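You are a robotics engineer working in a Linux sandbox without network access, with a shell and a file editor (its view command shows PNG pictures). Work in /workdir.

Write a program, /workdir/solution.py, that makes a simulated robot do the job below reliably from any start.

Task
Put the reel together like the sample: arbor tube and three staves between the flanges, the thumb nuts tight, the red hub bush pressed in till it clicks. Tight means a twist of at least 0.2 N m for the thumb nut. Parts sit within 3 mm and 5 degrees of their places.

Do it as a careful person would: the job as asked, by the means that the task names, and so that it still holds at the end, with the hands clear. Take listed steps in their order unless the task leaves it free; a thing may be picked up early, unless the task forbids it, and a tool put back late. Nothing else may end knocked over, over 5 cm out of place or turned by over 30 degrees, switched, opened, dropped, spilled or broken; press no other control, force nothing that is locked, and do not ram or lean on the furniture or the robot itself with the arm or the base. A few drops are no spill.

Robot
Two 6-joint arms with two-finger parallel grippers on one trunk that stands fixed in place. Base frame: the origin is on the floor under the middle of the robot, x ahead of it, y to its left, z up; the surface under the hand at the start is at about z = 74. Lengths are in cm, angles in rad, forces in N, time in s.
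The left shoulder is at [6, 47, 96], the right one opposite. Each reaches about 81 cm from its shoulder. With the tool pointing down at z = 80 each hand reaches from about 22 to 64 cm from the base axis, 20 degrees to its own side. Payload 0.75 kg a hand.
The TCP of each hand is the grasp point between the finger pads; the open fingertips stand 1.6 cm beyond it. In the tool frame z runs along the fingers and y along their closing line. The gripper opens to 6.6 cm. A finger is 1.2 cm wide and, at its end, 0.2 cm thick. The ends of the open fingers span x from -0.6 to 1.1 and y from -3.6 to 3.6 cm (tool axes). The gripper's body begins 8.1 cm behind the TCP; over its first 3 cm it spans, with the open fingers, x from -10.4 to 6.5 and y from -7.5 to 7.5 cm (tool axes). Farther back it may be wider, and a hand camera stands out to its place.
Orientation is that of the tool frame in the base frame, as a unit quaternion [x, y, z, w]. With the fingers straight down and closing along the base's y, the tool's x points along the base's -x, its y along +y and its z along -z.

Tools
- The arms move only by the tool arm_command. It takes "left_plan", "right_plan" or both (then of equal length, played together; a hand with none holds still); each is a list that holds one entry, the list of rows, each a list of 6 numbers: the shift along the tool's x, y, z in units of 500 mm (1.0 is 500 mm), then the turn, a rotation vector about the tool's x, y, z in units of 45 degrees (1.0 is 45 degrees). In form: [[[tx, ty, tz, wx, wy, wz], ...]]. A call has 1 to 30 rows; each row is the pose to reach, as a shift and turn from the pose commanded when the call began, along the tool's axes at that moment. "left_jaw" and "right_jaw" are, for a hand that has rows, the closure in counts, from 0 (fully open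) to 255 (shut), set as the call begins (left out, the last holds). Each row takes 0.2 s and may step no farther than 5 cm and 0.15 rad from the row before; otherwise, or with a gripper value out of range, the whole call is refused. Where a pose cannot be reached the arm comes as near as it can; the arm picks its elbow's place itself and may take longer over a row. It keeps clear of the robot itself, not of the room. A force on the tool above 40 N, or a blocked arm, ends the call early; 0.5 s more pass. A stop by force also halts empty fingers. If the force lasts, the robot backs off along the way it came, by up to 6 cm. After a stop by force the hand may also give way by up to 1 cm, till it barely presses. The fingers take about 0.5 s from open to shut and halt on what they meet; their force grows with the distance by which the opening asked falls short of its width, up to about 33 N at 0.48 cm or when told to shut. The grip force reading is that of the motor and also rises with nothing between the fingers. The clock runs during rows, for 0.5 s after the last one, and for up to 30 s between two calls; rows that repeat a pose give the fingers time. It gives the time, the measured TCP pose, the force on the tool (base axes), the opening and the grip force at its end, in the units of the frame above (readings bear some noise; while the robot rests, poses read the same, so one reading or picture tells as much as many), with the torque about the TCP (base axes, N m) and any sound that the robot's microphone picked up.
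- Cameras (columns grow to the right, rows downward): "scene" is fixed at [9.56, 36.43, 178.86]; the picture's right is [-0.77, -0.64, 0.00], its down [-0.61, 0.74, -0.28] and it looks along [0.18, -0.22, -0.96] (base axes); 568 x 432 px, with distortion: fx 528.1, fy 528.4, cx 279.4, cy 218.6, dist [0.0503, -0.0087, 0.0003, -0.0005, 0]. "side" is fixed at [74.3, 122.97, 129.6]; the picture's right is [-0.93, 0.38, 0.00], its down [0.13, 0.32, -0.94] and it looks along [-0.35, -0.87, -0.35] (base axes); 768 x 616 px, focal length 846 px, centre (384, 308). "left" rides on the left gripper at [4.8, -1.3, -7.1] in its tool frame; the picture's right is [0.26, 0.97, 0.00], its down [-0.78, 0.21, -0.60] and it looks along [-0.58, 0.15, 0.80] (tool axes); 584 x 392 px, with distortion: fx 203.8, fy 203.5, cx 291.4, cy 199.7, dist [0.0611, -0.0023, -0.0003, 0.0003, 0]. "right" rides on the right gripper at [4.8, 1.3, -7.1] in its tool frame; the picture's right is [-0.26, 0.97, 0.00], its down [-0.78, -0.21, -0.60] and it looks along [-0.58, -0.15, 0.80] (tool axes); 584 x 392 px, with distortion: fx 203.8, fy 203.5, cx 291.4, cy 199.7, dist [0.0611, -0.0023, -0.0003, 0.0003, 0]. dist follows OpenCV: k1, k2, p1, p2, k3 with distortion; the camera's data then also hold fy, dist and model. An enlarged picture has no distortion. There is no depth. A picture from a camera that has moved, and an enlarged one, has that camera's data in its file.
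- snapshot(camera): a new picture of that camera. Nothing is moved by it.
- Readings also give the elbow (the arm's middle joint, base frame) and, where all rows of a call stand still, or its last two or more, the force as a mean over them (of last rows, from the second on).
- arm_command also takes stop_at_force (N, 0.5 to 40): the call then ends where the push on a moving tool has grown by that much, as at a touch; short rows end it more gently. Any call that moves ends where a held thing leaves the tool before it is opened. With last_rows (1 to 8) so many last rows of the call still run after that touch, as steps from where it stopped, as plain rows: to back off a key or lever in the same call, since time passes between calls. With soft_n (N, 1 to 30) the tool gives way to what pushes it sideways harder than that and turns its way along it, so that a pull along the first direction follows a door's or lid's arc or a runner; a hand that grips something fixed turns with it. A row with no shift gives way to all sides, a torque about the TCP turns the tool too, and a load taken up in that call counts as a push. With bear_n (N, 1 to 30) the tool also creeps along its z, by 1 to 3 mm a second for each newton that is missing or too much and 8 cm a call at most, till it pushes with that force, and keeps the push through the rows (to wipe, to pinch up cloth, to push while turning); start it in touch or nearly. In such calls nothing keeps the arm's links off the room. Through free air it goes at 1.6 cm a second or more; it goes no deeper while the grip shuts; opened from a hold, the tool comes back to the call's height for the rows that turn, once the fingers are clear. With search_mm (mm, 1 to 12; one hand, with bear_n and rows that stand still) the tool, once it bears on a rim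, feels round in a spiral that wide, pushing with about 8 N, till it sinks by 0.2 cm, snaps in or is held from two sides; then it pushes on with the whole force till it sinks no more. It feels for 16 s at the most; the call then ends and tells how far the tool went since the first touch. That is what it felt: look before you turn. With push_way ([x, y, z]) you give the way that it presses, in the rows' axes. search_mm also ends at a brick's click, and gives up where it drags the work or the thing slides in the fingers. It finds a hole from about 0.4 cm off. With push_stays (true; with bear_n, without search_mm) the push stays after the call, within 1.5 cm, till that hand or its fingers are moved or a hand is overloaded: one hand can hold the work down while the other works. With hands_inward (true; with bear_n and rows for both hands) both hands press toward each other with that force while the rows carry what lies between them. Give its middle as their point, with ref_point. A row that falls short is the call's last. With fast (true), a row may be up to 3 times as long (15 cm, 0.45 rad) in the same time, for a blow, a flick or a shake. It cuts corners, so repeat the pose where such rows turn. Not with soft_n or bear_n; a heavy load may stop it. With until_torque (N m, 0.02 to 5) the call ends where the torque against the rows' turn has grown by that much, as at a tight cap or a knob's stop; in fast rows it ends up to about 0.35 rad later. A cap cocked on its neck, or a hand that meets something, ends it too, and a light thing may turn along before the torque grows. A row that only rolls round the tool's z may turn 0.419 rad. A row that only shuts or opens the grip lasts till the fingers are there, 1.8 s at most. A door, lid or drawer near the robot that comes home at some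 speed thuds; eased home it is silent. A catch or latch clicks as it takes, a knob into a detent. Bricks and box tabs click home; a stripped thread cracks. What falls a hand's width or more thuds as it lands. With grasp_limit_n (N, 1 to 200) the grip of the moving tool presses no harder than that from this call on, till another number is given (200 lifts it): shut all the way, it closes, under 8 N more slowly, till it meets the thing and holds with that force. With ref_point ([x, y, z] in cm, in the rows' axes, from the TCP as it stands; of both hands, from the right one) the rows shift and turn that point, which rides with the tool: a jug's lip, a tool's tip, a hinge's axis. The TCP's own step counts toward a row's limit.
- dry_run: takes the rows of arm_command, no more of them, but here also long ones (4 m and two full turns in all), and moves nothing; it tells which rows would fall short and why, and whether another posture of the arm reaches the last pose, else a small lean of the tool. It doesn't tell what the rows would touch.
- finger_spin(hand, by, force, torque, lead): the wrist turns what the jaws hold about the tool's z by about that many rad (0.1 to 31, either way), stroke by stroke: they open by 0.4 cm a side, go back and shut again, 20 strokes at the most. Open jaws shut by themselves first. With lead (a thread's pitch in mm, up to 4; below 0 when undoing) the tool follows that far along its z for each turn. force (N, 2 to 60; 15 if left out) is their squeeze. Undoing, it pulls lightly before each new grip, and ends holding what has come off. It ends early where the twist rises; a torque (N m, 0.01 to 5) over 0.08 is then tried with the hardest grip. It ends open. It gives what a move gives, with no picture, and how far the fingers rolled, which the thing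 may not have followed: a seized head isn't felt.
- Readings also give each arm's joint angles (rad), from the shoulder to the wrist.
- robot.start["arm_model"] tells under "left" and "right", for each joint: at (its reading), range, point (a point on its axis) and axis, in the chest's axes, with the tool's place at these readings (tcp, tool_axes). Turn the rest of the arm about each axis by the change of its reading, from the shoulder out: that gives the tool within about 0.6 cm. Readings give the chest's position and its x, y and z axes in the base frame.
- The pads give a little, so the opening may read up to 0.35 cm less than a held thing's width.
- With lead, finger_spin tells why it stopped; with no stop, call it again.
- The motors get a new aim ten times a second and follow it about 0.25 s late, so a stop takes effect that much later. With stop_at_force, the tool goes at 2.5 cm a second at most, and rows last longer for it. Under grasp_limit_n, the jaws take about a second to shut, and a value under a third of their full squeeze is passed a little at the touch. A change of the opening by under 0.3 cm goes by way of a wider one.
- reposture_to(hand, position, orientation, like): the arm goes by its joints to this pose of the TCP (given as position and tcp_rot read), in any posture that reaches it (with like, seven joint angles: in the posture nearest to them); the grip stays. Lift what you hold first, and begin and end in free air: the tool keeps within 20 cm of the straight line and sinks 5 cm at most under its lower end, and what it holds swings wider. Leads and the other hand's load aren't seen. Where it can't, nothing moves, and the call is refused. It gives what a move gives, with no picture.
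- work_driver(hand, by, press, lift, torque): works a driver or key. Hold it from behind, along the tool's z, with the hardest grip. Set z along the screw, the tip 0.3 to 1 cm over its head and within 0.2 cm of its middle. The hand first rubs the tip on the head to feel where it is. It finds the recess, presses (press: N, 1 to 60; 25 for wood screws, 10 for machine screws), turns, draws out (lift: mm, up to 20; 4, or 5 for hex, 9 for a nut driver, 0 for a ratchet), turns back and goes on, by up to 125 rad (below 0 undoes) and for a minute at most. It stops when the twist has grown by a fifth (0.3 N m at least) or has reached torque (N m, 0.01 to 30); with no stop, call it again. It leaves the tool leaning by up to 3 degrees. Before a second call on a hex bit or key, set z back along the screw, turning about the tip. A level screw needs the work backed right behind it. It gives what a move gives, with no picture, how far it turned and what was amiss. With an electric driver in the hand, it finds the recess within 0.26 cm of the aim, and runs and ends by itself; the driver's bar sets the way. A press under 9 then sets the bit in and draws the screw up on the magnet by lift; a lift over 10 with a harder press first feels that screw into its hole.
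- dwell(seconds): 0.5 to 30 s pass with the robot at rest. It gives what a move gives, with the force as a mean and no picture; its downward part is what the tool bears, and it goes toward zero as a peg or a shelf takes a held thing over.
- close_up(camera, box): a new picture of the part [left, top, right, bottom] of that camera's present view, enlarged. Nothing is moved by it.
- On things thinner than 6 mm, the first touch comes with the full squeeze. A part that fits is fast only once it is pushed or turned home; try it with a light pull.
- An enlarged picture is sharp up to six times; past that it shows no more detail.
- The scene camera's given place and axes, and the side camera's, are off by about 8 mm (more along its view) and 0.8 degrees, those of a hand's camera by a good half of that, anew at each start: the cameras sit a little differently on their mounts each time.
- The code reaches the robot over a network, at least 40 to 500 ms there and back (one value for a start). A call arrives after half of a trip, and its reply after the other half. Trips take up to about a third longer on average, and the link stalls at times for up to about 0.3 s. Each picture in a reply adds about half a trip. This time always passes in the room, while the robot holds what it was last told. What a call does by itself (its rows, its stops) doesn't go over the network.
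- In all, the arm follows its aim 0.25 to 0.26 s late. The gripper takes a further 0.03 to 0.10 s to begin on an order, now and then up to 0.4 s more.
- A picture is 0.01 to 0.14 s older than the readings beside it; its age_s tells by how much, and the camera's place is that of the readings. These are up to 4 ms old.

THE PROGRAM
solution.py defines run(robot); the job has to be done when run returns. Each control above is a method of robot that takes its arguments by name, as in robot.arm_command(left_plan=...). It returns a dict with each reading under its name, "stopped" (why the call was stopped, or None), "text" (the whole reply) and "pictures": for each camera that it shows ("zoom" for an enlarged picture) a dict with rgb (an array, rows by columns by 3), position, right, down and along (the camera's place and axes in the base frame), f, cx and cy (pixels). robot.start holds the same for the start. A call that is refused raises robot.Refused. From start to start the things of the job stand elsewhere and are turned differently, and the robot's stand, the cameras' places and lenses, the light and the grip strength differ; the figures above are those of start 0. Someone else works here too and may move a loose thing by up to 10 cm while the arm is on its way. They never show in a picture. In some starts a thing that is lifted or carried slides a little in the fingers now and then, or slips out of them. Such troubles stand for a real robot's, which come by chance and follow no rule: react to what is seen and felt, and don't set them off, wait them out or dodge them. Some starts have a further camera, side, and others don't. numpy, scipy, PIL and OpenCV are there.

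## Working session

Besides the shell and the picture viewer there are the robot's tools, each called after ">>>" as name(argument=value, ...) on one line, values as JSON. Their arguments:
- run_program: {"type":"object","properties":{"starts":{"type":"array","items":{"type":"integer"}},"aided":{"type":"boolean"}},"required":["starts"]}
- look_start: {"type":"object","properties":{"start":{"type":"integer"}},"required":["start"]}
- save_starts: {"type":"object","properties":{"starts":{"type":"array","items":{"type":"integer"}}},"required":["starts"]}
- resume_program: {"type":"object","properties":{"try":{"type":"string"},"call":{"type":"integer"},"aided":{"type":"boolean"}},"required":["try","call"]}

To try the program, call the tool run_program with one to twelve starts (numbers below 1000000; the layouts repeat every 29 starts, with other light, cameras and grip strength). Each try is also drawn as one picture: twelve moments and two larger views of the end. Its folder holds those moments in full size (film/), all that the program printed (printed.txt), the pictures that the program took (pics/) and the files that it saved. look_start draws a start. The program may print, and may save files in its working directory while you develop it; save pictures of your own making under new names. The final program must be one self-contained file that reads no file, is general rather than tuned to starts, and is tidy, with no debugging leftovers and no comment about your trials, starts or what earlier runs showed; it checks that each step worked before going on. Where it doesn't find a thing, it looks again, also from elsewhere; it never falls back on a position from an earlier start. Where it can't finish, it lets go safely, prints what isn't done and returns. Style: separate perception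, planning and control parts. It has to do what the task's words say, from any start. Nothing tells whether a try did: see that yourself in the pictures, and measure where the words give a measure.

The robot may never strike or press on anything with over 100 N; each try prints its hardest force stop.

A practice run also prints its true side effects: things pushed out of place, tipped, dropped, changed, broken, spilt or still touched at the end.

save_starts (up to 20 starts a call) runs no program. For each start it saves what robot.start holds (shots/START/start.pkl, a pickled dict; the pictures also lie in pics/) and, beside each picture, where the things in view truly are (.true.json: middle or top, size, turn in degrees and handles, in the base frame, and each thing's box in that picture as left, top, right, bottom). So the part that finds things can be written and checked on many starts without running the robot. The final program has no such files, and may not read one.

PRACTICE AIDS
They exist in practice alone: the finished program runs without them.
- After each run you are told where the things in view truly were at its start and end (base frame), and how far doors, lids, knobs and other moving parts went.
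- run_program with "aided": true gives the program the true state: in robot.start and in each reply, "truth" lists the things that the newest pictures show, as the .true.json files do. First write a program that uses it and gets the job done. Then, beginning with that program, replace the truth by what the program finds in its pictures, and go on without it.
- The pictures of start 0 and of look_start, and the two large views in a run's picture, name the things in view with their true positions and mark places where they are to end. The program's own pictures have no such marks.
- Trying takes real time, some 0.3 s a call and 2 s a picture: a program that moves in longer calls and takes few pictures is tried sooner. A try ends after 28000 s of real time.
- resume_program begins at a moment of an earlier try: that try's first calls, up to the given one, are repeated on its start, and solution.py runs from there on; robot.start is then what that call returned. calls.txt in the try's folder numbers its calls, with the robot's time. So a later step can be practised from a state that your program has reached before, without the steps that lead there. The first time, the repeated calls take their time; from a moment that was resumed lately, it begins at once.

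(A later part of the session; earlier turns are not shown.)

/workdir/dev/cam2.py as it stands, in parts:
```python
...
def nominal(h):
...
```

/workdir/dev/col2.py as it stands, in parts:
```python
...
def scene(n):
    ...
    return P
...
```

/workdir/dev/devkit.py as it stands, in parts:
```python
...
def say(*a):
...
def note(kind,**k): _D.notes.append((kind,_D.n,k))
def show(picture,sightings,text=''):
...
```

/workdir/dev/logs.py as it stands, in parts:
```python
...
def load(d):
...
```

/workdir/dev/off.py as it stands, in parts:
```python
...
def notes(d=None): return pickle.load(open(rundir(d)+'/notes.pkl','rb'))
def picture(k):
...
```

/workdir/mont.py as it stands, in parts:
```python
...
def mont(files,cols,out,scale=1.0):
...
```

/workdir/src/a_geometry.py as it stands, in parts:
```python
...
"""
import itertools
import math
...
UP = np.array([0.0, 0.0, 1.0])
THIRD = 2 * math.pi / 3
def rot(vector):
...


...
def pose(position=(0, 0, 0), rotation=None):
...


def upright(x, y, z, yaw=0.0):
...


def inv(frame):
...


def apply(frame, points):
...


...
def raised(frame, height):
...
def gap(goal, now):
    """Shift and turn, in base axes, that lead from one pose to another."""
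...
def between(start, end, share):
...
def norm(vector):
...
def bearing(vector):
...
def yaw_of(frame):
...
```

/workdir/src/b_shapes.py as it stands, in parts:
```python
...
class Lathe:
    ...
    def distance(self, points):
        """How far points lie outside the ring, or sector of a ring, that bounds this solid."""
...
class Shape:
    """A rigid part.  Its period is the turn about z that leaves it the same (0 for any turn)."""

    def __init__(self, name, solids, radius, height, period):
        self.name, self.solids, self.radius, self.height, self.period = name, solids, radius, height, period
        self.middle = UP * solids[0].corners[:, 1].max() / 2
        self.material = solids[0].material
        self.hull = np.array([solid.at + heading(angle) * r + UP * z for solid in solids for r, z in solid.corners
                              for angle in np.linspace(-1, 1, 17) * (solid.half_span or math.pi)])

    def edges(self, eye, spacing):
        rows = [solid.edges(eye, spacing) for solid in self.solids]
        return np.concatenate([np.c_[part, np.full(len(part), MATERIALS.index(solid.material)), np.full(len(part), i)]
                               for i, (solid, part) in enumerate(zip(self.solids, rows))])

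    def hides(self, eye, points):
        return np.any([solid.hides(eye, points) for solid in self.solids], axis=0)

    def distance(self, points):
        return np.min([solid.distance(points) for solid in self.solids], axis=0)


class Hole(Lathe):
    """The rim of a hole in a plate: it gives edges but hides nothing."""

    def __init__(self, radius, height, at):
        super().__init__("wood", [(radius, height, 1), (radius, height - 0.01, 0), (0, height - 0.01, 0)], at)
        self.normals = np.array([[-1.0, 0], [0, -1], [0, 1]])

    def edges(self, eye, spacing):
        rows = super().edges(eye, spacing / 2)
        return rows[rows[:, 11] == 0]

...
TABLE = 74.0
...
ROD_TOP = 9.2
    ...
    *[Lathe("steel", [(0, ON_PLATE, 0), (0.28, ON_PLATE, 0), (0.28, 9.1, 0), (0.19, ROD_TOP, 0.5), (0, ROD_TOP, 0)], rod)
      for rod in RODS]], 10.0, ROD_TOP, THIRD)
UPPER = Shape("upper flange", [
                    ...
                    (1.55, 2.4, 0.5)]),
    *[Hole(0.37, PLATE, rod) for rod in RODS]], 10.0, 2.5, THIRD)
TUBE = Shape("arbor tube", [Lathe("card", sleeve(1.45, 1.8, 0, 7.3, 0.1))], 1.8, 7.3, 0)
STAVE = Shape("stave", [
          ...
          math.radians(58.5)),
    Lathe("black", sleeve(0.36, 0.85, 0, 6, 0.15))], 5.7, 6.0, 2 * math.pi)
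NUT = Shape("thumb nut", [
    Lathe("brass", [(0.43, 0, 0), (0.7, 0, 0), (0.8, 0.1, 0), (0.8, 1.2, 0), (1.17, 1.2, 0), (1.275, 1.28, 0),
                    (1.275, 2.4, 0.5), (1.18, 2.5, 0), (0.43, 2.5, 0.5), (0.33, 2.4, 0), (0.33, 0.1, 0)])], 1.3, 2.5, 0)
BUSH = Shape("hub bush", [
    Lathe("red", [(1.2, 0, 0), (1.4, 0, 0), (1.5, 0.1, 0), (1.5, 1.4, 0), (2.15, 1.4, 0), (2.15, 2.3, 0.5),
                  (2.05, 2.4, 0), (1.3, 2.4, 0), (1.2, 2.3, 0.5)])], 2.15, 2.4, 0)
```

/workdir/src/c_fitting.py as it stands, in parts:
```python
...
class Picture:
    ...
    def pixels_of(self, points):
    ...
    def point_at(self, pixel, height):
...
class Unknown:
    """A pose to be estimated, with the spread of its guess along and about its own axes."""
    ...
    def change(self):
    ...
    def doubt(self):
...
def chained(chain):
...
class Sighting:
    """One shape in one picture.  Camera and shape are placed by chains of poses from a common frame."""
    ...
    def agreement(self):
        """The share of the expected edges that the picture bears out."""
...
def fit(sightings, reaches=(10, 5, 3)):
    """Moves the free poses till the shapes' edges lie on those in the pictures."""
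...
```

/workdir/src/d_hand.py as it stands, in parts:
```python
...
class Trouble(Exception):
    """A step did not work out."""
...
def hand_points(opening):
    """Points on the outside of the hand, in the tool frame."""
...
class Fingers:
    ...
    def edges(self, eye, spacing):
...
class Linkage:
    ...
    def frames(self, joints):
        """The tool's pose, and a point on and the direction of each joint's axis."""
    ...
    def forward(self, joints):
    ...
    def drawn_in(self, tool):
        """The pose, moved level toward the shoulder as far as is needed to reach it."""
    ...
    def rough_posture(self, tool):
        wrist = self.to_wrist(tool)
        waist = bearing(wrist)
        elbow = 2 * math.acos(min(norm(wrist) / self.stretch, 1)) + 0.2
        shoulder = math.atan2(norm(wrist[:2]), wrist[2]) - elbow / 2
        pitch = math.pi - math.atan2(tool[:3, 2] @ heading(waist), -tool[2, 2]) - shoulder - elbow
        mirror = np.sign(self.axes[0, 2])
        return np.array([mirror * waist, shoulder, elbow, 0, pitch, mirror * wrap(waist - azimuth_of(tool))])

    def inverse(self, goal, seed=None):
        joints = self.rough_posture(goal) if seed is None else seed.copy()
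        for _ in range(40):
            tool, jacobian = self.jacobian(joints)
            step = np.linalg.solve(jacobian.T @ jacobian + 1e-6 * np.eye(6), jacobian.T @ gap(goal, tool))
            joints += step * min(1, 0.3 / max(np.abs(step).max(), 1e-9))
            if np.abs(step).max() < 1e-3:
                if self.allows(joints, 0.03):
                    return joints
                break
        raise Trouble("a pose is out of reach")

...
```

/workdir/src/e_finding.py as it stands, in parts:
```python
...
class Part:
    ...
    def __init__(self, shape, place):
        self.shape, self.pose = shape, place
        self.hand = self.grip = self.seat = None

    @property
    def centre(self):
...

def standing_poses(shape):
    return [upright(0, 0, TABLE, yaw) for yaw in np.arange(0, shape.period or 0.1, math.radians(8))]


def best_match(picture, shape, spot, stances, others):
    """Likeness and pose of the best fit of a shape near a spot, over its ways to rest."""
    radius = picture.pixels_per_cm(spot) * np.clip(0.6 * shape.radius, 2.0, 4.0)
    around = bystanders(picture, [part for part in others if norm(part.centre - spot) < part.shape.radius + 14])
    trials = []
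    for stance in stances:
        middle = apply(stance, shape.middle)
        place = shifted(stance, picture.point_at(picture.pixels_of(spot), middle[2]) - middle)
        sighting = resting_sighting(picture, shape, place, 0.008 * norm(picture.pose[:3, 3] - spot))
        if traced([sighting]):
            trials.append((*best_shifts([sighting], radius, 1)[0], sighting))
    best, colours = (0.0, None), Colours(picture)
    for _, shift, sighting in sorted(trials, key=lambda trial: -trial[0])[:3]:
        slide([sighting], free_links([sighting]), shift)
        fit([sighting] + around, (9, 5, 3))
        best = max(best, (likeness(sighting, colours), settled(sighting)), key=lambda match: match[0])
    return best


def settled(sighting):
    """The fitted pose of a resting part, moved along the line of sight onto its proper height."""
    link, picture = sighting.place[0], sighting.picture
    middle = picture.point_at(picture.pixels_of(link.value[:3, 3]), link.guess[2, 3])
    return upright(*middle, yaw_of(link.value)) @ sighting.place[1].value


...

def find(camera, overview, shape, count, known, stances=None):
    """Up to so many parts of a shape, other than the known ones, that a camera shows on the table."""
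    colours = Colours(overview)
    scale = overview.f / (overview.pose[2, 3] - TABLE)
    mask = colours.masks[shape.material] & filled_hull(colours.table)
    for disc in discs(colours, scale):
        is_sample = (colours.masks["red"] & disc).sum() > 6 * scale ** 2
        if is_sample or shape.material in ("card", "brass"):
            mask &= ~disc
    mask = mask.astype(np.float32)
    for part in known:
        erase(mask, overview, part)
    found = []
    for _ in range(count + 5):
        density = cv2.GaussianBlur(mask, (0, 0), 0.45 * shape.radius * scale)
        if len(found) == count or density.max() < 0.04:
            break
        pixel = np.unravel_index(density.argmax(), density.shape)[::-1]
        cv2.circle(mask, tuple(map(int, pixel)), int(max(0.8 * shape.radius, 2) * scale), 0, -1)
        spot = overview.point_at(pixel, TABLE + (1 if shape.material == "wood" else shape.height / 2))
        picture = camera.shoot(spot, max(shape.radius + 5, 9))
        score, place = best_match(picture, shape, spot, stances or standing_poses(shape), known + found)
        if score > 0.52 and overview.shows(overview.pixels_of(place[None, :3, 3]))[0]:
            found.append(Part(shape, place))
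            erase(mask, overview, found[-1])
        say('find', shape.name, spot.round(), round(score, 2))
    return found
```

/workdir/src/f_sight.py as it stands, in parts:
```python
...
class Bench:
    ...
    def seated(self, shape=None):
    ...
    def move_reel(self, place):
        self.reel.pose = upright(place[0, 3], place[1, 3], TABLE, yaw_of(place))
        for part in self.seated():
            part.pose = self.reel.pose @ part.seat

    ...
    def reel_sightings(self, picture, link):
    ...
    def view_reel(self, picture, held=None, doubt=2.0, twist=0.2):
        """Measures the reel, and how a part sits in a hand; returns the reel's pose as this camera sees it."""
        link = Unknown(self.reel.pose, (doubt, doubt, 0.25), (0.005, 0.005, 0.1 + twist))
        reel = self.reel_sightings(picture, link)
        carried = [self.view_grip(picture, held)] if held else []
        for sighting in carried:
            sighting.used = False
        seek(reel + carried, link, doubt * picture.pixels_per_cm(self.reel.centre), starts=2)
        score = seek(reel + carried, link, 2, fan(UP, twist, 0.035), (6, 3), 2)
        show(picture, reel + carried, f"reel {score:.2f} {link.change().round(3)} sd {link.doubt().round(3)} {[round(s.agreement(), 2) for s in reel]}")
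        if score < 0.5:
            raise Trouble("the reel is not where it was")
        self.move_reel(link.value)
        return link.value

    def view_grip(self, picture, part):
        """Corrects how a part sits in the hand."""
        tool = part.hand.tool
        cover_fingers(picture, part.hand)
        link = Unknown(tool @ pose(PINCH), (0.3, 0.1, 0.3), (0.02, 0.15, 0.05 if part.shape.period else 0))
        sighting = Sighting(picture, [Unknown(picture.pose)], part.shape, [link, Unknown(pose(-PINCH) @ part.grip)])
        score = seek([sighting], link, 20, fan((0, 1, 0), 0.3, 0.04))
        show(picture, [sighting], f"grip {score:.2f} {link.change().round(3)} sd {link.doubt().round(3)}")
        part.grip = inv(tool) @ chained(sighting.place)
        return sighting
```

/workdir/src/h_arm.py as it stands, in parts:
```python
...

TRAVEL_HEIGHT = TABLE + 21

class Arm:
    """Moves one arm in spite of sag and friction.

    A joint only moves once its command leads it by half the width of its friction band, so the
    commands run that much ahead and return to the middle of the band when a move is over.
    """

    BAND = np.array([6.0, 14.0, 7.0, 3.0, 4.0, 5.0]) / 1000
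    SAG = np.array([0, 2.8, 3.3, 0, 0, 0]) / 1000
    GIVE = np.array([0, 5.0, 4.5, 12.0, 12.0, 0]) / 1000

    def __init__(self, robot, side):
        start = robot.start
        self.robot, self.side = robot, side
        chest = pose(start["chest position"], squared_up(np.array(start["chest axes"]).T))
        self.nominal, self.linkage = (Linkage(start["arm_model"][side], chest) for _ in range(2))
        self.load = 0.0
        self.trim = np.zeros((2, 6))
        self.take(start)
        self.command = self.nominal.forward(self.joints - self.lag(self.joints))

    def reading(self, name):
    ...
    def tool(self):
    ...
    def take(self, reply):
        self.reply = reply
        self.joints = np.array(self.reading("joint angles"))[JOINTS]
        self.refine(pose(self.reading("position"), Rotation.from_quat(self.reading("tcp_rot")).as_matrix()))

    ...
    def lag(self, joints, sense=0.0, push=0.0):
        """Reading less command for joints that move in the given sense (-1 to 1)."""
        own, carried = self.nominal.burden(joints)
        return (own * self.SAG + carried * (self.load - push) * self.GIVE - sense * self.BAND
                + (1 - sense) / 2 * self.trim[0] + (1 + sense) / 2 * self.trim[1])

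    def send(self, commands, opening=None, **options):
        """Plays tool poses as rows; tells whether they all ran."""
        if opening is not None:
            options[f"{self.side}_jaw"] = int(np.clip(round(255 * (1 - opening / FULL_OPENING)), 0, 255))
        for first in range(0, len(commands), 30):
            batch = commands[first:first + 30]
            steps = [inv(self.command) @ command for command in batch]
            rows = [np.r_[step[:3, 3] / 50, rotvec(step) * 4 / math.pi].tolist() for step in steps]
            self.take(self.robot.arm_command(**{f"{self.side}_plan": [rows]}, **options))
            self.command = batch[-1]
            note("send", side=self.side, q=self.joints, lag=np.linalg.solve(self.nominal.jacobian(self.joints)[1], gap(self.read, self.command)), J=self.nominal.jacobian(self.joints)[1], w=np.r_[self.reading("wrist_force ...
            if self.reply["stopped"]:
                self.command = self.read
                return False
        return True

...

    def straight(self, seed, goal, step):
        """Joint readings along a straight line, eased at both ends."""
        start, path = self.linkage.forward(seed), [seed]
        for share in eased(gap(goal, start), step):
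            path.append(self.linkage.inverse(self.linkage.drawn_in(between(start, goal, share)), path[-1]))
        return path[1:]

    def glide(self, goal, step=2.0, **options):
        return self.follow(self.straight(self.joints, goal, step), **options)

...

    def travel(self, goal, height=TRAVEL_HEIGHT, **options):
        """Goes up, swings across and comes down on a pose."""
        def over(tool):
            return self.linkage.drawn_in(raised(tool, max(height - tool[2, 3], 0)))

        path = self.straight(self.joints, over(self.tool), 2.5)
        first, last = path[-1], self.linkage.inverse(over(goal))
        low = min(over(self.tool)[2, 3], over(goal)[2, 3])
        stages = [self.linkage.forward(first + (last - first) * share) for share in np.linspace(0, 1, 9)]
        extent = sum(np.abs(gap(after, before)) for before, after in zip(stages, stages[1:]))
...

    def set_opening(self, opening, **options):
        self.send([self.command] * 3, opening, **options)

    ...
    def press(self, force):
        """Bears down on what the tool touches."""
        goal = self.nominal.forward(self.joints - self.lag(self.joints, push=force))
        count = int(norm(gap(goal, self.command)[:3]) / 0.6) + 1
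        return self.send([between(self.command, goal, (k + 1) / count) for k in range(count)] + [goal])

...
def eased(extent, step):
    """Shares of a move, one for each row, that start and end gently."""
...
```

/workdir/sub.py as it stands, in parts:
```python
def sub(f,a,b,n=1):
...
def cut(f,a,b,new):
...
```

```bash
cd /workdir && python -c "
import cv2,glob
from mont import mont
fs=[sorted(glob.glob('shots/%d/pics/*scene.png'%k))[0] for k in (0,3,7,12)]
mont([cv2.imread(f) for f in fs],2,'view/a.png',1)
"; ls shots | wc -l; cat truth.txt | head -12 | cut -c1-260; cat dev/off.py
```

```text
29
START 0 [34.84, 23.22, 108.81] [34.85, -4.53, 97.77] [0.01, -0.0, 96.0] {'scene': ((432, 568), 528, [10.0, 36.0, 179.0]), 'right': ((392, 584), 204, [30.0, -3.0, 105.0]), 'left': ((392, 584), 204, [30.0, 22.0, 116.0]), 'side': ((616, 768), 846, [74.0, 123.0, 1
    arbor tube [23.6, -10.0, 77.6] [3.6, 3.6, 7.3] -43.0 0 [74.0, 81.3] {}
    barrel stave [40.8, -16.0, 77.0] [3.2, 10.6, 6.0] -103.0 0 [74.0, 80.0] {}
    barrel stave [40.9, -27.2, 77.0] [3.2, 10.6, 6.0] -45.0 0 [74.0, 80.0] {}
    barrel stave [54.3, -7.7, 77.0] [3.2, 10.6, 6.0] -85.0 0 [74.0, 80.0] {}
    hub bush [25.5, 25.8, 75.2] [4.3, 4.3, 2.4] -106.0 0 [74.0, 76.4] {}
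    lower reel flange [41.3, 9.5, 78.6] [20.0, 20.0, 9.2] -82.0 0 [74.0, 83.2] {}
    sample reel [71.8, 10.5, 79.3] [20.0, 20.0, 10.5] -90.0 0 [74.0, 84.5] {}
    thumb nut [30.6, -21.9, 75.2] [2.6, 2.6, 2.5] -120.0 0 [74.0, 76.5] {}
    thumb nut [30.6, -13.1, 75.2] [2.6, 2.6, 2.5] 64.0 0 [74.0, 76.5] {}
    thumb nut [31.5, -6.7, 75.2] [2.6, 2.6, 2.5] -93.0 0 [74.0, 76.5] {}
    upper reel flange [36.0, 42.6, 75.3] [19.3, 19.3, 2.5] -92.0 0 [74.0, 76.5] {}
from viz import *; from g_planning import *; import pickle,glob,builtins
builtins.say=lambda*a:print(*a); builtins.note=lambda*a,**k:None
SHOWN=[]
def _show(p,S,t=''): SHOWN.append((p,list(S),t))
builtins.show=_show
SHAPES={s.name:s for s in(LOWER,UPPER,TUBE,STAVE,NUT,BUSH)}
def rundir(d=None):
    return sorted(glob.glob('/workdir/runs/%s*'%(d or '')))[-1]
def notes(d=None): return pickle.load(open(rundir(d)+'/notes.pkl','rb'))
def picture(k):
    P=k['pose']; p=Picture(dict(rgb=cv2.imdecode(k['png'],1),f=k['f'],cx=k['centre'][0]+.5,cy=k['centre'][1]+.5,position=P[:3,3],right=P[:3,0],down=P[:3,1],along=P[:3,2]))
    p.covered=np.unpackbits(k['covered'])[:p.covered.size].reshape(p.covered.shape)>0; p.things=k['things']; p.text=k['text']; p.k=k['k']; return p
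def pics(d=None): return {k['k']:k for kind,n,k in notes(d) if kind=='pic'}
def sights(p):
    S=[Sighting(p,[Unknown(p.pose)],SHAPES[n],[Unknown(T)]) for n,T,G,u in p.things]; fit(S,(3,)); return S
def crop(p,S,c,r,size=600,gamma=.6,text=None):
    q=p.pixels_of(c); h=r*p.pixels_per_cm(c); s=size/(2*h)
    M=np.array([[s,0,size/2-s*q[0]],[0,s,size/2-s*q[1]]]); im=cv2.warpAffine((255*(p.rgb[...,::-1]/255.)**gamma).astype(np.uint8),M,(size,size),flags=cv2.INTER_CUBIC)
    for x in S:
        if x.picture is p and len(x.edges):
            px,_=x.outline(x.in_camera()); ok=np.abs(x.miss)<1.3*x.tolerance() if len(x.miss)==len(px) else np.zeros(len(px),bool)
            for a,o in zip(px*s+M[:,2],ok): cv2.circle(im,tuple((a*8).round().astype(int).tolist()),12,(0,255,0) if o else (255,0,255),-1,cv2.LINE_AA,3)
    if text: cv2.putText(im,text,(4,16),0,0.5,(0,255,255),1)
    return im
if __name__=='__main__':
    # off.py RUN radius k... : crops around the origin of the last thing
    P=pics(sys.argv[1].strip('-')); ims=[]
    for k in sys.argv[3:]:
        p=picture(P[int(k)]); ims.append(crop(p,sights(p),p.things[-1][1][:3,3],float(sys.argv[2]),text=k))
    mont(ims,min(len(ims),2 if len(ims)<5 else 3),'/workdir/view/a.png',1 if len(ims)<5 else .7)
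```

View /workdir/view/a.png

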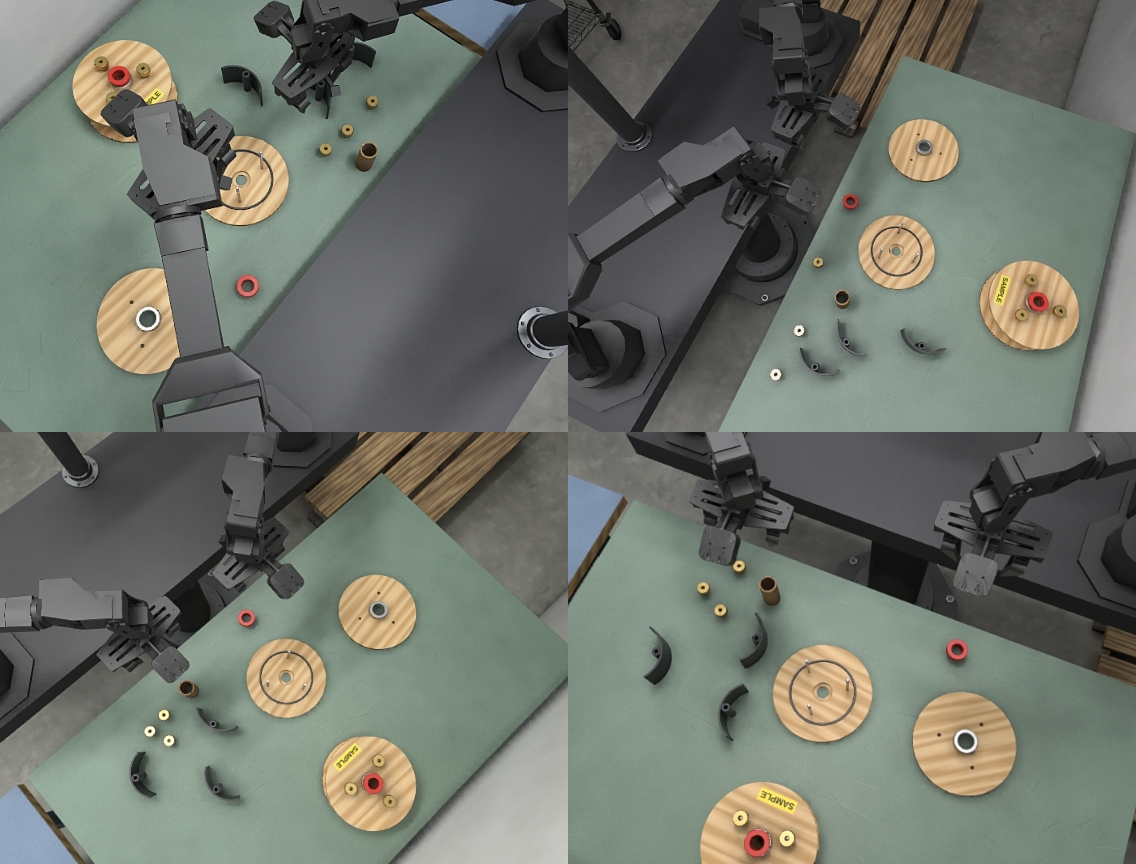

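```bash
cd /workdir && cat > dev/an9.py <<'E'
import pickle,sys,numpy as np
np.set_printoptions(precision=1,suppress=True,linewidth=200)
for d in sys.argv[1:]:
    N=pickle.load(open(d+'/notes.pkl','rb'))
    for side in('right','left'):
        F=[k for kind,n,k in N if kind=='follow' and k['side']==side and k['free']]
        T=np.array([k['trim'] for k in F])*1000
        print(d,side,len(F),'trim lo',T[len(T)//3:,0].mean(0),'hi',T[len(T)//3:,1].mean(0),'sd',T[len(T)//3:].std(0).mean(0))
        print('   err sd',np.array([(k['got']-k['goal'])*1000 for k in F]).std(0))
    S=[(n,k) for kind,n,k in N if kind=='send' and k['side']=='right']
    R=[(n,(b['q']-a['q'])*1000,b['lag']*1000,(b['read']-a['read'])[:3,3]*10) for (m,a),(n,b) in zip(S,S[1:]) if abs(b['q'][5]-a['q'][5])>5]
    for r in R[:12]: print(r[0],r[1],r[2],r[3])
E
python dev/an9.py runs/022_start3
```

```text
runs/022_start3 right 212 trim lo [-0.1 -6.4 -8.2  1.8  4.5 -5.2] hi [  0.  -15.5  -8.6  -1.2  -2.3 -14. ] sd [ 1.4 11.1  4.8  4.3  2.8 10.4]
   err sd [2.2 6.2 6.2 4.5 4.7 6.1]
runs/022_start3 left 24 trim lo [-0.2  0.1 -2.3  0.5 -0.2  0.8] hi [-0.4 -0.7 -0.   0.5  1.   0.5] sd [0.3 0.9 0.8 0.6 1.  0.4]
   err sd [2.  4.9 5.9 2.7 5.4 3. ]
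292 [   -0.5    -0.4    -2.6     0.8     5.8 -5358.5] [ 1.5 20.3  3.6  1.   5.9 10.3] [-0.2 -0.3  0.9]
297 [   0.7   -1.4    5.5   -1.5   -6.6 5375.1] [  1.   27.5   3.1  -2.5   0.8 -11.5] [ 0.   0.  -0.8]
298 [   -0.4     0.6     1.2     0.1    -1.4 -5372. ] [ 0.3 28.3  4.1 -1.3 -0.3  6.5] [ 0.  -0.2 -0.7]
302 [  -0.9    3.4   -5.1   -1.7    7.1 5387.5] [ 0.4 28.8  4.5  0.9  3.9 -5.6] [ 0.5 -0.8 -0.4]
303 [    0.3    -0.1    -1.6    -2.4     4.  -5380.7] [ 0.5 28.5  3.3 -0.6  7.6 10.7] [-0.1 -0.4  0.5]
306 [  -1.4    0.6    0.2    1.8    2.1 5375.1] [ -0.4  27.1   5.2   0.9   4.9 -13.4] [ 0.1 -0.7 -0.4]
307 [    1.     -0.7    -1.1    -2.5     1.6 -5355. ] [ 0.3 25.8  5.2 -0.3  5.6 14.6] [-0.1  0.1  0.7]
310 [   1.     0.2    1.4   -3.    -2.4 5373.1] [ 0.9 25.3  6.5 -2.4 -0.1 -6. ] [ 0.1  0.  -0.5]
311 [   -0.6     1.2    -2.7     1.4     3.2 -5372.4] [ 0.  27.   3.   0.1  3.9 11.4] [0.  0.  0.1]
314 [   0.8    0.2    2.3   -2.1    0.7 5371.6] [  0.5  25.8   7.6  -1.5   2.1 -13.1] [-0.5 -0.6 -0.8]
315 [    0.4     1.3    -3.3     2.     -1.4 -5354.1] [ 0.6 27.6  3.3  1.7  1.7 14.4] [0.2 1.3 0.3]
318 [   2.1    0.3    1.8    1.6   -0.7 5365.6] [  1.9  28.2   2.4   0.5   4.6 -12.8] [-1.3  0.6 -0.7]
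```

```bash
cd /workdir && cat > dev/an9.py <<'E'
import pickle,sys,numpy as np
np.set_printoptions(precision=0,suppress=True,linewidth=200)
d=sys.argv[1]
N=pickle.load(open(d+'/notes.pkl','rb'))
F=[(n,k) for kind,n,k in N if kind=='follow' and k['side']=='right' and k['free']]
a,b,c=map(int,sys.argv[2:5])
for n,k in F[a:b:c]:
    print(n,k['n'],(k['trim']*1000).ravel(),'want',(k['goal']-k['start'])*1000,'err',(k['got']-k['goal'])*1000)
E
python dev/an9.py runs/022_start3 0 300 9 | sed 's/\. / /g;s/  */ /g'
```

```text
3 21 [0 0 0 0 0 0 0 0 0 0 0 0.] want [ 647 -592 989 -0 -438 -1051.] err [ 5 -4 -3 -2 -0 6.]
58 1 [-2 0 -3 0 -1 2 2 2 -1 -1 1 -2.] want [ 6 18 -14 4 -3 6.] err [ 0 -4 6 -3 0 6.]
73 6 [-2 1 -4 -0 0 2 2 1 -1 -1 2 -0.] want [ 0 -84 -29 1 113 -1.] err [-0 -6 8 2 -5 -1.]
93 4 [-1 1 -3 -0 4 4 2 -2 -3 -1 -0 0.] want [ 2 31 32 1 -65 -1.] err [-2 -0 -3 -1 5 1.]
108 1 [-1 0 -6 -0 1 4 2 -2 0 -2 3 -0.] want [ -0 16 -4 1 -17 3.] err [ 1 1 1 0 -2 2.]
128 21 [-1 -1 -5 -0 2 3 1 -1 -0 -2 2 2.] want [-463 -231 536 -7 -265 519.] err [ 0 1 1 -0 -2 0.]
142 1 [ 1 -1 -3 -1 4 2 2 -0 -5 -2 1 3.] want [ -1 -0 9 2 -10 0.] err [ 0 1 -4 3 -1 0.]
161 14 [ 1 0 -2 3 6 2 2 -0 -4 -1 -1 2.] want [ 354 -210 60 2 152 851.] err [ 1 -2 1 2 -4 -2.]
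180 29 [-0 2 -3 1 3 3 2 -1 -1 1 -1 1.] want [ -437 421 -537 199 -567 -2079.] err [-1 -4 3 -2 -2 -1.]
192 4 [ -0 2 -7 -1 2 2 0 -15 -3 1 -3 2.] want [ -0 -54 0 -15 52 17.] err [-0 4 1 -5 10 3.]
209 4 [ 0 1 -6 -3 4 2 1 -7 -2 -2 -2 2.] want [ -0 -50 -17 -0 67 0.] err [ 0 2 2 -1 -1 0.]
226 7 [ 1 4 -6 -1 3 0 0 -3 -5 0 -5 2.] want [ 0 -65 -49 0 114 -1.] err [-0 -1 2 -3 5 2.]
269 1 [ 1 1 -5 -3 7 -0 -1 3 -2 2 -4 3.] want [ 1 4 -2 5 2 -7.] err [-0 -0 2 2 6 -2.]
283 4 [ 0 1 -5 -4 7 -1 -1 1 -3 3 -0 4.] want [ 0 -10 -12 0 22 -0.] err [ 0 1 -0 -3 -5 -2.]
328 3 [-0 -2 -5 -4 6 -3 -0 1 -1 3 -5 3.] want [ -2 31 17 9 -19 -4.] err [ 0 -24 -7 -3 -3 -15.]
338 1 [ -0 -2 -4 -4 3 -5 -0 -19 -5 0 -7 -14.] want [ 0 6 -2 -2 7 10.] err [ -0 -6 1 -0 -10 -6.]
356 1 [ -2 -7 -8 6 6 -5 -3 -14 -14 0 -8 -28.] want [ 0 -8 6 -7 6 11.] err [ -0 -6 -7 13 7 -15.]
367 1 [ -2 -11 -10 11 3 -7 -2 -15 -17 1 -5 -37.] want [-1 4 7 0 -0 5.] err [ 0 -2 -2 -5 -1 8.]
383 1 [ -1 -12 -12 9 3 -12 -2 -16 -18 -1 -3 -30.] want [-1 1 5 2 -5 -2.] err [ 1 -3 3 5 2 -7.]
421 2 [ -1 -14 -12 7 -0 -19 -2 -17 -18 2 -0 -28.] want [ -2 18 5 11 -23 -6.] err [ 1 -1 5 -7 4 4.]
439 9 [ 1 -16 -12 7 5 -10 -1 -19 -14 -4 -0 -28.] want [ 0 -68 -58 0 126 -1.] err [-0 -1 1 0 4 -0.]
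452 1 [ 1 -16 -14 5 4 -9 0 -33 -11 -7 3 -28.] want [ 0 10 -2 4 2 -5.] err [-0 -7 -3 -3 3 0.]
469 1 [ 1 -17 -11 2 5 -10 3 -40 -8 -7 1 -24.] want [-2 9 1 8 -6 -1.] err [ -0 -10 2 -1 4 -1.]
486 1 [ 1 -18 -12 2 12 -9 5 -49 -11 -9 1 -21.] want [ 2 5 7 -1 -7 -1.] err [-1 -5 -8 -2 6 -5.]
```

```bash
cd /workdir && ./L runs/022_start3 | sed -n '28,100p' | sed 's/ sd \[[^]]*\]//; s/  */ /g' | cut -c1-150
```

```text
[91] v9 reel 0.95 [ 0.093 0.096 0.124 0.003 -0.001 -0. ] [0.97]
[94] v10 reel 0.93 [-0.017 0.003 0.103 0.002 -0.001 0. ] [0.95]
[100] grasp miss [-0.09 -0.03 -0.11]
[101] width 0.5 0.58 20.6
[105] v11 reel 0.94 [-0.757 -0.419 0.207 0.003 0. -0.173] [0.96]
[107] v12 refresh arbor tube 0.87 [ 0.03 -0.02 -0. -0. -0. -0. ]
[110] v13 refresh arbor tube 0.92 [-0. 0.03 0.01 -0. 0. -0. ]
[111] grasp miss [-0.03 0.02 -0.1 ]
[112] width 3.44 3.6 21.3
[115] v14 grip 0.86 [-0.074 -0.034 -0.013 -0.002 0.004 -0. ]
[115] v15 reel 0.95 [-0.029 0.022 0.208 0.003 0.001 0. ] [0.98]
[117] v16 grip 0.88 [ 0.06 0.015 -0.056 -0.007 0.016 0. ]
[117] v17 reel 0.97 [-0.007 0.01 0.213 0.003 0.002 -0.001] [1.0]
[119] over [-0.03 -0.04 -0.33]
[120] down [-0.11 -0.07 0.49] [0.5, 1.8, 1.4]
[121] v18 grip 0.86 [ 0.014 -0.019 -0.016 0.013 0.014 -0. ]
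[121] v19 reel 0.97 [ 0.01 -0.001 0.214 0.002 0.001 -0.001] [1.0]
[121] seen arbor tube [ 0.03 -0.15 -0.48] [-0.018 -0.003 0. ]
[122] home [-0.16 -0.04 0.08] [1.5, 1.3, -0.9]
[126] v20 reel 0.92 [ 0.01 -0.017 0.189 0.003 0.002 0.001] [0.96, 0.87]
[126] TRUE lower [42.8, -9.8, 78.6] -114.0 ; tube [42.8, -9.7, 78.1] -65.0 ;
[127] CHECKPOINT tube
[129] v21 refresh stave 0.91 [ 0.36 0.56 0.11 -0. 0. 0. ]
[132] v22 refresh stave 0.84 [-0.04 -0.02 0.05 -0. -0. 0. ]
[133] grasp miss [ 0.05 -0.05 -0. ]
[134] width 1.99 2.05 21.2
[137] v23 grip 0.86 [-0.051 -0.017 -0.041 0.002 -0. -0.012]
[137] v24 reel 0.90 [-0.037 0.055 0.154 0.004 0.001 -0.002] [0.94, 0.87]
[139] v25 grip 0.85 [ 0.002 -0. -0.001 -0. 0. -0. ]
[139] v26 reel 0.89 [-0.024 -0.034 0.188 0.003 0.001 -0.001] [0.93, 0.89]
[145] over [ 0.06 -0.07 -0.34]
[146] down [-0.06 -0.03 0.81] [-0.7, -0.2, -0.2]
[147] v27 grip 0.85 [ 0.042 0.013 -0.093 0.009 0.013 -0.003]
[147] v28 reel 0.91 [-0.06 0.033 0.209 0.003 0.001 -0.006] [0.93, 0.94]
[147] seen stave [ 0.02 -0.11 -0.76] [-0.014 -0.013 0.009]
[148] home [-0.01 -0.07 -0.05] [-4.2, -2.3, 1.4]
[152] v29 reel 0.92 [-0.022 -0.009 0.205 0.004 0.001 0.001] [0.96, 0.96, 0.86]
[152] TRUE lower [42.8, -9.9, 78.6] -115.0 ; stave [66.8, -18.3, 77.0] -92.0 ; stave [50.9, -24.5, 77.0] -116.0 ; stave [47.0, -11.7, 77.9] -25.0 ;
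[153] CHECKPOINT stave
[155] v30 refresh stave 0.92 [-0.24 0.61 0.08 -0. 0. -0.1 ]
[158] v31 refresh stave 0.86 [ 0.01 0. 0.01 -0. -0. 0. ]
[158] grasp miss [-0.01 -0.03 0.04]
[159] width 1.95 2.05 20.8
[162] v32 grip 0.81 [-0.04 0.017 -0.236 0.01 0.031 -0.035]
[162] v33 reel 0.85 [ 0.034 -0.132 0.211 0.003 0.002 -0.005] [0.88, 0.88, 0.87]
[166] v34 grip 0.86 [ 0.028 -0.047 0.174 -0.004 -0.025 0.027]
[166] v35 reel 0.88 [ 0.016 -0.013 0.198 0.003 0.002 0. ] [0.96, 0.87, 0.83]
[170] over [-0.04 0.03 -0.37]
[171] down [ 0.06 -0.02 0.86] [-1.1, 0.0, -1.5]
[172] v36 grip 0.79 [-0.043 0.032 -0.139 0.002 0.023 -0.026]
[172] v37 reel 0.88 [-0.011 0.003 0.215 0.004 0.002 -0.001] [0.91, 0.89, 0.9]
[172] seen stave [-0.03 -0.04 -0.77] [-0.021 -0.004 0.026]
[173] home [-0.07 -0.07 -0.13] [-2.9, -3.7, 1.1]
[177] v38 reel 0.89 [ 0.069 -0.064 0.205 0.005 0.003 -0.002] [0.97, 0.93, 0.88, 0.85]
[177] TRUE lower [42.8, -9.8, 78.6] -115.0 ; stave [66.8, -18.3, 77.0] -92.0 ; stave [39.1, -12.4, 77.9] -146.0 ; stave [47.0, -11.7, 77.9] -25.0 ;
[178] CHECKPOINT stave
[181] v39 refresh stave 0.79 [-0.03 0.52 -0.02 0. 0. -0.01]
[184] v40 refresh stave 0.83 [-0.03 0.01 0.02 -0. -0. -0. ]
[190] grasp miss [-0.3 -0.07 -0.56]
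[191] width 0.61 0.4 21.1
[194] v41 grip 0.76 [-0.012 -0.068 -0.121 -0.006 -0.042 0.017]
[199] v42 refresh stave 0.86 [-0.66 -0.32 0.17 -0. 0. -0.13]
[201] v43 refresh stave 0.88 [-0.04 -0.15 -0.09 -0. -0. -0. ]
[204] v44 refresh stave 0.88 [ 0.03 0. 0.02 -0. 0. -0. ]
[207] grasp miss [ 0.06 -0. 0.09]
[208] width 1.99 2.05 20.8
[212] v45 grip 0.84 [-0.011 -0.021 -0.097 0.003 -0.004 -0.005]
[212] v46 reel 0.87 [-0.182 0.042 0.152 -0. 0.002 0.005] [0.85, 0.98, 0.92, 0.84]
[214] v47 grip 0.77 [-0.002 0.053 -0.247 0.013 0.032 -0.03 ]
[214] v48 reel 0.85 [-0.011 -0. 0.16 0.001 0.002 -0.002] [0.83, 0.97, 0.85, 0.88]
[220] over [-0.12 -0.05 -0.34]
[221] down [0.17 0.04 0.98] [-2.5, -1.6, -1.1]
[222] v49 grip 0.86 [ 0.006 -0.038 0.198 -0.011 -0.037 0.027]
```

```bash
cd /workdir && ./L runs/022_start1 | tail -32 | sed 's/ sd \[[^]]*\]//; s/  */ /g' | cut -c1-170
```

```text
[591] v129 refresh hub bush 0.91 [-0.03 -0.02 0.02 0. -0. 0. ]
[597] grasp miss [-0.01 0.08 -0.02]
[598] width 4.12 4.3 31.3
[601] v130 grip 0.93 [-0.02 0.016 0.032 -0.003 -0.017 0. ]
[601] v131 reel 0.75 [-0.076 -0.16 0.22 0.001 -0.001 0.003] [0.69, 0.97, 0.0, 0.0, 0.0, 0.0, 0.15, 0.89, 0.0]
[603] v132 grip 0.90 [-0.002 -0.001 0.001 -0.002 0. -0. ]
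[603] v133 reel 0.78 [-0.062 0.012 0.226 0.002 -0.001 0.003] [0.93, 0.96, 0.0, 0.0, 0.0, 0.0, 0.18, 0.91, 0.7]
[609] over [-0.03 -0.02 -0.73]
[610] down [0. 0.03 0.45] [-3.7, 5.9, -1.1]
[611] v134 grip 0.92 [ 0.011 -0.004 -0.022 -0.002 0.005 -0. ]
[611] v135 reel 0.79 [ 0.057 0.036 0.219 0.001 -0. -0.007] [0.69, 0.98, 0.0, 0.0, 0.0, 0.0, 0.14, 0.9, 0.78]
[611] seen hub bush [ 0.03 0.03 -0.39] [-0.001 -0.001 0.007]
[612] EXTRA arm_command {'heard': 'snap'}
[612] home [ 0.01 0.02 -0.03] [-2.6, 5.9, -2.8]
[616] v136 reel 0.81 [ 0.098 -0.003 0.22 -0.001 0. 0.005] [0.78, 0.99, 0.0, 0.0, 0.0, 0.0, 0.14, 0.96, 0.89, 0.87]
[619] v137 reel 0.82 [ 0.129 0.142 0.244 -0.002 0.001 -0. ] [0.96, 0.98, 0.0, 0.0, 0.0, 0.0, 0.2, 0.89, 0.0, 0.95]
[619] centre [-0.06 0.21 -1.57]
[627] CHECKPOINT press
[628] press 8 [33.25 -6.52 84.76] [0.5, 1.4, 7.0] 3.12
[629] press 14 [33.26 -6.5 84.73] [2.0, 2.6, 16.7] 3.12
[630] press 20 [33.26 -6.5 84.72] [0.7, 0.7, 21.3] 3.12
[631] press 26 [33.28 -6.48 84.69] [0.5, 0.7, 28.8] 3.12
[632] press 31 [33.28 -6.47 84.68] [-0.6, -0.4, 35.7] 3.12
[633] STOP arm_command stopped in row 3 (right hand): the force on the tool passed its limit at 41 N (the readings are from after the stop); the commanded pose is now the
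[633] EXTRA arm_command {'stops so far': '1, the hardest at 41 N'}
[633] press 35 [33.26 -6.49 84.74] [-1.8, -1.4, 3.8] 3.12
[634] EXTRA arm_command {'stops so far': '1, the hardest at 41 N'}
[635] EXTRA arm_command {'stops so far': '1, the hardest at 41 N'}
[636] v138 reel 0.83 [ 0.015 -0.019 0.257 -0.002 0.001 -0.011] [0.82, 0.97, 0.0, 0.0, 0.0, 0.0, 0.27, 0.94, 0.0, 0.94]
[636] TRUE lower [33.9, -6.5, 78.6] -113.0 ; bush [33.9, -6.5, 83.3] -146.0 ;
[637] EXTRA arm_command {'stops so far': '1, the hardest at 41 N'}
[637] CHECKPOINT bush
```

```bash
cd /workdir && cp -r src src_bak1 && cat > /tmp/e.py <<'E'
from sub import *
# shapes
sub('src/b_shapes.py','''    """A rigid part.  Its period is the turn about z that leaves it the same (0 for any turn)."""

    def __init__(self, name, solids, radius, height, period):
        self.name, self.solids, self.radius, self.height, self.period = name, solids, radius, height, period
''','''    """A rigid part.

    Its period is the turn about z that leaves it the same (0 for any turn).  Its tilts are the
    degrees about y at which it can rest on a level face, from upright to the least handy.
    """

    def __init__(self, name, solids, radius, weight, period=0.0, tilts=(0,), reversible=False):
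        self.name, self.solids, self.radius, self.weight = name, solids, radius, weight
        self.period, self.tilts, self.reversible = period, tilts, reversible
        self.height = max(solid.corners[:, 1].max() for solid in solids)
''')
sub('src/b_shapes.py','''        return np.min([solid.distance(points) for solid in self.solids], axis=0)
''','''        return np.min([solid.distance(points) for solid in self.solids], axis=0)

    def resting(self, spot, yaw=0.0, tilt=0, spin=0):
        """Its pose when it rests with its middle over a spot."""
        turn = rot(UP * yaw) @ rot((0, math.radians(tilt), 0)) @ rot(UP * math.radians(spin))
        middle = turn @ self.middle
        return pose(np.subtract(spot, (middle[0], middle[1], (self.hull @ turn[2]).min())), turn)

    def like_poses(self, place):
        """The poses in which it looks the same."""
        ways = [place] + [place @ pose(2 * self.middle, rot((math.pi, 0, 0)))] * self.reversible
        return [way @ upright(0, 0, 0, yaw) for way in ways for yaw in np.arange(0, 6.28, self.period or math.pi / 12)]
''')
sub('src/b_shapes.py','10.0, ROD_TOP, THIRD)','radius=10.0, weight=2.5, period=THIRD)')
sub('src/b_shapes.py','10.0, 2.5, THIRD)','radius=10.0, weight=2.0, period=THIRD)')
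sub('src/b_shapes.py','0.1))], 1.8, 7.3, 0)','0.1))],\n             radius=1.8, weight=0.2, tilts=(0, 90), reversible=True)')
sub('src/b_shapes.py','0.15))], 5.7, 6.0, 2 * math.pi)','0.15))],\n    radius=5.7, weight=0.4, period=2 * math.pi, tilts=(0, 90, -90), reversible=True)')
sub('src/b_shapes.py','0)])], 1.3, 2.5, 0)','0)])],\n    radius=1.3, weight=0.5, tilts=(0, 90, 68, 180))')
sub('src/b_shapes.py','2.15, 2.4, 0)\n','radius=2.15, weight=0.2, tilts=(0, 65, 90, 180))\n')
# linkage
cut('src/d_hand.py','        pitch = math.pi - math.atan2(tool','    def inverse','''        joints = np.array([np.sign(self.axes[0, 2]) * waist, shoulder, elbow, 0, 0, 0])
        straight, _, axes = self.frames(joints)
        senses = np.sign(np.diag(axes[3:] @ straight[:3, [2, 1, 2]]))
        (_, _, x), (_, _, y), (u, v, z) = straight[:3, :3].T @ tool[:3, :3]
        bend = senses[1]
        joints[3:] = senses * (bearing((bend * x, bend * y)), bend * math.atan2(math.hypot(x, y), z), bearing((-bend * u, bend * v)))
        return joints

''')
# arm
sub('src/h_arm.py','TRAVEL_HEIGHT = TABLE + 21','CLEAR_HEIGHT = TABLE + 13')
sub('src/h_arm.py','3.0, 4.0, 5.0]) / 1000','3.0, 5.5, 5.0]) / 1000')
sub('src/h_arm.py','[0, 2.8, 3.3, 0, 0, 0]','[0, 2.8, 2.5, 0, 0, 0]')
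sub('src/h_arm.py','        self.load = 0.0\n','        self.held, self.sounds, self.in_step = None, "", False\n')
sub('src/h_arm.py','        self.command = self.nominal.forward(self.joints - self.lag(self.joints))\n','        self.command = self.rest_command()\n')
sub('src/h_arm.py','        self.reply = reply\n','        self.reply = reply\n        self.sounds += str(reply.get("heard", ""))\n')
sub('src/h_arm.py','''        return (own * self.SAG + carried * (self.load - push) * self.GIVE - sense * self.BAND
                + (1 - sense) / 2 * self.trim[0] + (1 + sense) / 2 * self.trim[1])
''','''        load = self.held.shape.weight if self.held else 0.0
        return (own * self.SAG + carried * (load - push) * self.GIVE - sense * self.BAND
                + (1 - sense) / 2 * self.trim[0] + (1 + sense) / 2 * self.trim[1])

    def rest_command(self, push=0.0):
        """The command that keeps the tool where it is, bearing down with a force."""
        return self.nominal.forward(self.joints - self.lag(self.joints, push=push))
''')
cut('src/h_arm.py','            if self.reply["stopped"]:\n                self.command = self.read\n','    def straight','''            stop = self.reply["stopped"]
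            if stop:
                self.command, self.in_step = self.read, False
                if "torque grew" in stop:
                    return False
                raise Trouble(f"the {self.side} arm {stop}")
            if self.held and self.opening < 0.15:
                raise Trouble(f"the {self.held.shape.name} has slipped out")
        return True

    def synchronise(self):
        """Rows count from the commanded pose, so an absolute move makes that pose known."""
        goal = self.rest_command()
        with contextlib.suppress(self.robot.Refused):
            self.take(self.robot.reposture_to(hand=self.side, position=goal[:3, 3].tolist(), like=self.reading("joint angles"),
                                              orientation=Rotation.from_matrix(goal[:3, :3]).as_quat().tolist()))
            self.in_step = not self.reply["stopped"]
            self.command = goal if self.in_step else self.read
        say("sync", self.side, self.in_step, gap(self.rest_command(), goal).round(2))

    def follow(self, path, free=True, **options):
        """Moves through joint readings, one a row.  A move that ends in free air trims the bands' edges."""
        if not self.in_step:
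            self.synchronise()
        previous, sense, commands = self.joints, np.zeros(6), []
        for joints in path:
            sense = np.clip(sense + (joints - previous) / 0.001, -1, 1)
            commands.append(joints - self.lag(joints, sense))
            previous = joints
        commands += [commands[-1], previous - self.lag(previous)]
        poses = [self.command]
        for command in map(self.nominal.forward, commands):
            step = gap(command, poses[-1])
            count = int(max(norm(step[:3]) / 4.8, norm(step[3:]) / 0.145)) + 1
            poses += [between(poses[-1], command, (k + 1) / count) for k in range(count)]
        note("before", start=self.joints)
        self.send(poses[1:], **options)
        note("follow", side=self.side, goal=previous, sense=sense, got=self.joints, trim=self.trim.copy(), free=free, n=len(path))
        if free:
            miss = self.joints - previous
            self.in_step &= np.abs(miss).max() < 0.03
            self.trim += 0.25 * np.array([sense == -1, sense == 1]) * np.clip(miss, -0.01, 0.01)
            self.trim = np.clip(self.trim, -0.012, 0.012)

''')
sub('src/a_geometry.py','import itertools','import contextlib\nimport itertools')
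sub('src/h_arm.py','"""Plays tool poses as rows; tells whether they all ran."""','"""Plays tool poses as rows; returns False where a limit on the torque ended them."""')
sub('src/h_arm.py','        return self.follow(self.straight(','        self.follow(self.straight(')
cut('src/h_arm.py','    def travel','    def set_opening','''    def lifted_clear(self, tool):
        """The pose, raised till the hand and what it holds are above everything on the table."""
        points = np.r_[hand_points(0), apply(self.held.grip, self.held.shape.hull)] if self.held else hand_points(0)
        return self.linkage.drawn_in(raised(tool, max(CLEAR_HEIGHT - apply(tool, points)[:, 2].min(), 0)))

    def travel(self, goal, **options):
        """Goes up, swings across and comes down on a pose."""
        path = self.straight(self.joints, self.lifted_clear(self.tool), 2.5)
        first, last = path[-1], self.linkage.inverse(self.lifted_clear(goal))
        stages = [self.linkage.forward(first + (last - first) * share) for share in np.linspace(0, 1, 9)]
        extent = sum(np.abs(gap(after, before)) for before, after in zip(stages, stages[1:]))
        for share in eased(extent, 2.8):
            joints = first + (last - first) * share
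            path.append(self.linkage.inverse(self.lifted_clear(self.linkage.forward(joints)), joints))
        self.follow(path + self.straight(path[-1], goal, 2.0), **options)

''')
sub('src/h_arm.py','        goal = self.nominal.forward(self.joints - self.lag(self.joints, push=force))\n','        goal = self.rest_command(force)\n')
sub('src/h_arm.py','        return self.send([between(self.command, goal','        self.send([between(self.command, goal')
sub('src/h_arm.py','''    def set_opening(self, opening, **options):
        self.send([self.command] * 3, opening, **options)''','''    def set_opening(self, opening):
        self.send([self.command] * 3, opening)''')
# finding / sight
sub('src/e_finding.py','''        self.hand = self.grip = self.seat = None
''','''        self.hand = self.grip = self.seat = None
        self.fast = False
''')
cut('src/e_finding.py','def standing_poses','def best_match','''def resting_poses(shape, tilts, level):
    """Poses of a part on a level face, at the given tilts and all yaws that differ."""
    step = math.radians(8 if shape.period else 15)
    return [shape.resting(UP * level, yaw, tilt) for tilt in tilts for yaw in
            np.arange(0, (shape.period or step / 2) if tilt % 180 == 0 else math.pi * (2 - shape.reversible), step)]


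''')
sub('src/e_finding.py','known, stances=None):','known):')
sub('src/e_finding.py','''        score, place = best_match(picture, shape, spot, stances or standing_poses(shape), known + found)
''','''        score, place = identify(picture, shape, spot, TABLE, known + found)
''')
sub('src/e_finding.py','def settled(','''def identify(picture, shape, spot, level, others):
    """Likeness and pose of a part near a spot: standing if that fits well, else lying in any way."""
    best = (0.0, None)
    for tilt in shape.tilts:
        score, place = best_match(picture, shape, spot, resting_poses(shape, [tilt], level), others)
        if score > best[0] + 0.02:
            best = (score, place)
        if best[0] > 0.8 and not tilt:
            break
    return best


def settled(''')
sub('src/f_sight.py','        self.reel.pose = upright(place[0, 3], place[1, 3], TABLE, yaw_of(place))','        self.reel.pose = upright(*place[:3, 3], yaw_of(place))')
sub('src/f_sight.py','''        self.move_reel(link.value)
        return link.value
''','''        foot = link.value[:3, 3]
        self.move_reel(pose(picture.point_at(picture.pixels_of(foot), np.clip(foot[2], TABLE - 0.4, TABLE + 0.5)), link.value[:3, :3]))
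        return link.value
''')
sub('src/f_sight.py','''        part.grip = inv(tool) @ chained(sighting.place)
        return sighting
''','''        if score > 0.4:
            part.grip = inv(tool) @ chained(sighting.place)
        return sighting

    def view_seat(self, picture, part):
        """Measures a part on the reel; returns its pose relative to its seat, or None if it is not there."""
        reel = Unknown(self.view_reel(picture), 0.3, 0.01)
        sightings = [each for each, other in zip(self.reel_sightings(picture, reel), [self.reel] + self.seated()) if other is not part]
        link = Unknown(part.seat, 0.3, (0.05, 0.05, 0.1 if part.shape.period else 0))
        own = Sighting(picture, sightings[0].camera, part.shape, [reel, link])
        fit(sightings + [own], (6, 4, 3))
        show(picture, sightings + [own], f"seat {part.shape.name} {own.agreement():.2f} {link.change().round(3)} sd {link.doubt().round(3)}")
        return inv(part.seat) @ link.value if own.agreement() > 0.5 else None
''')
E
python /tmp/e.py 2>&1 || PYTHONPATH=. python /tmp/e.py; head -20 dev/viz.py
```

```text
import sys; sys.path+=['/workdir/src','/workdir','/workdir/dev']
import cv2,numpy as np
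from mont import mont
np.set_printoptions(precision=3,suppress=True,linewidth=220)
def draw(picture,sightings,scale=1,text=None):
    im=cv2.resize(picture.rgb[...,::-1],None,fx=scale,fy=scale,interpolation=cv2.INTER_CUBIC)
    if picture.covered.any():
        cs,_=cv2.findContours(cv2.resize(picture.covered.astype(np.uint8),None,fx=scale,fy=scale),cv2.RETR_LIST,cv2.CHAIN_APPROX_SIMPLE); cv2.drawContours(im,cs,-1,(255,128,0),1)
    for s in sightings:
        if s.picture is picture and len(s.edges):
            px,_=s.outline(s.in_camera())
            ok=np.abs(s.miss)<1.3*s.tolerance() if len(s.miss)==len(px) else np.zeros(len(px),bool)
            for p,o in zip(px,ok):
                cv2.circle(im,tuple((((p+0.5)*scale-0.5)*8).round().astype(int)),8,(0,255,0) if o else (255,0,255),-1,cv2.LINE_AA,3)
    if text: cv2.putText(im,text,(4,16),0,0.5,(0,255,255),1)
    return im
def shape_report(S,minn=25):
    from c_fitting import apply,UP,unit
    D={}
    for s in S:
```

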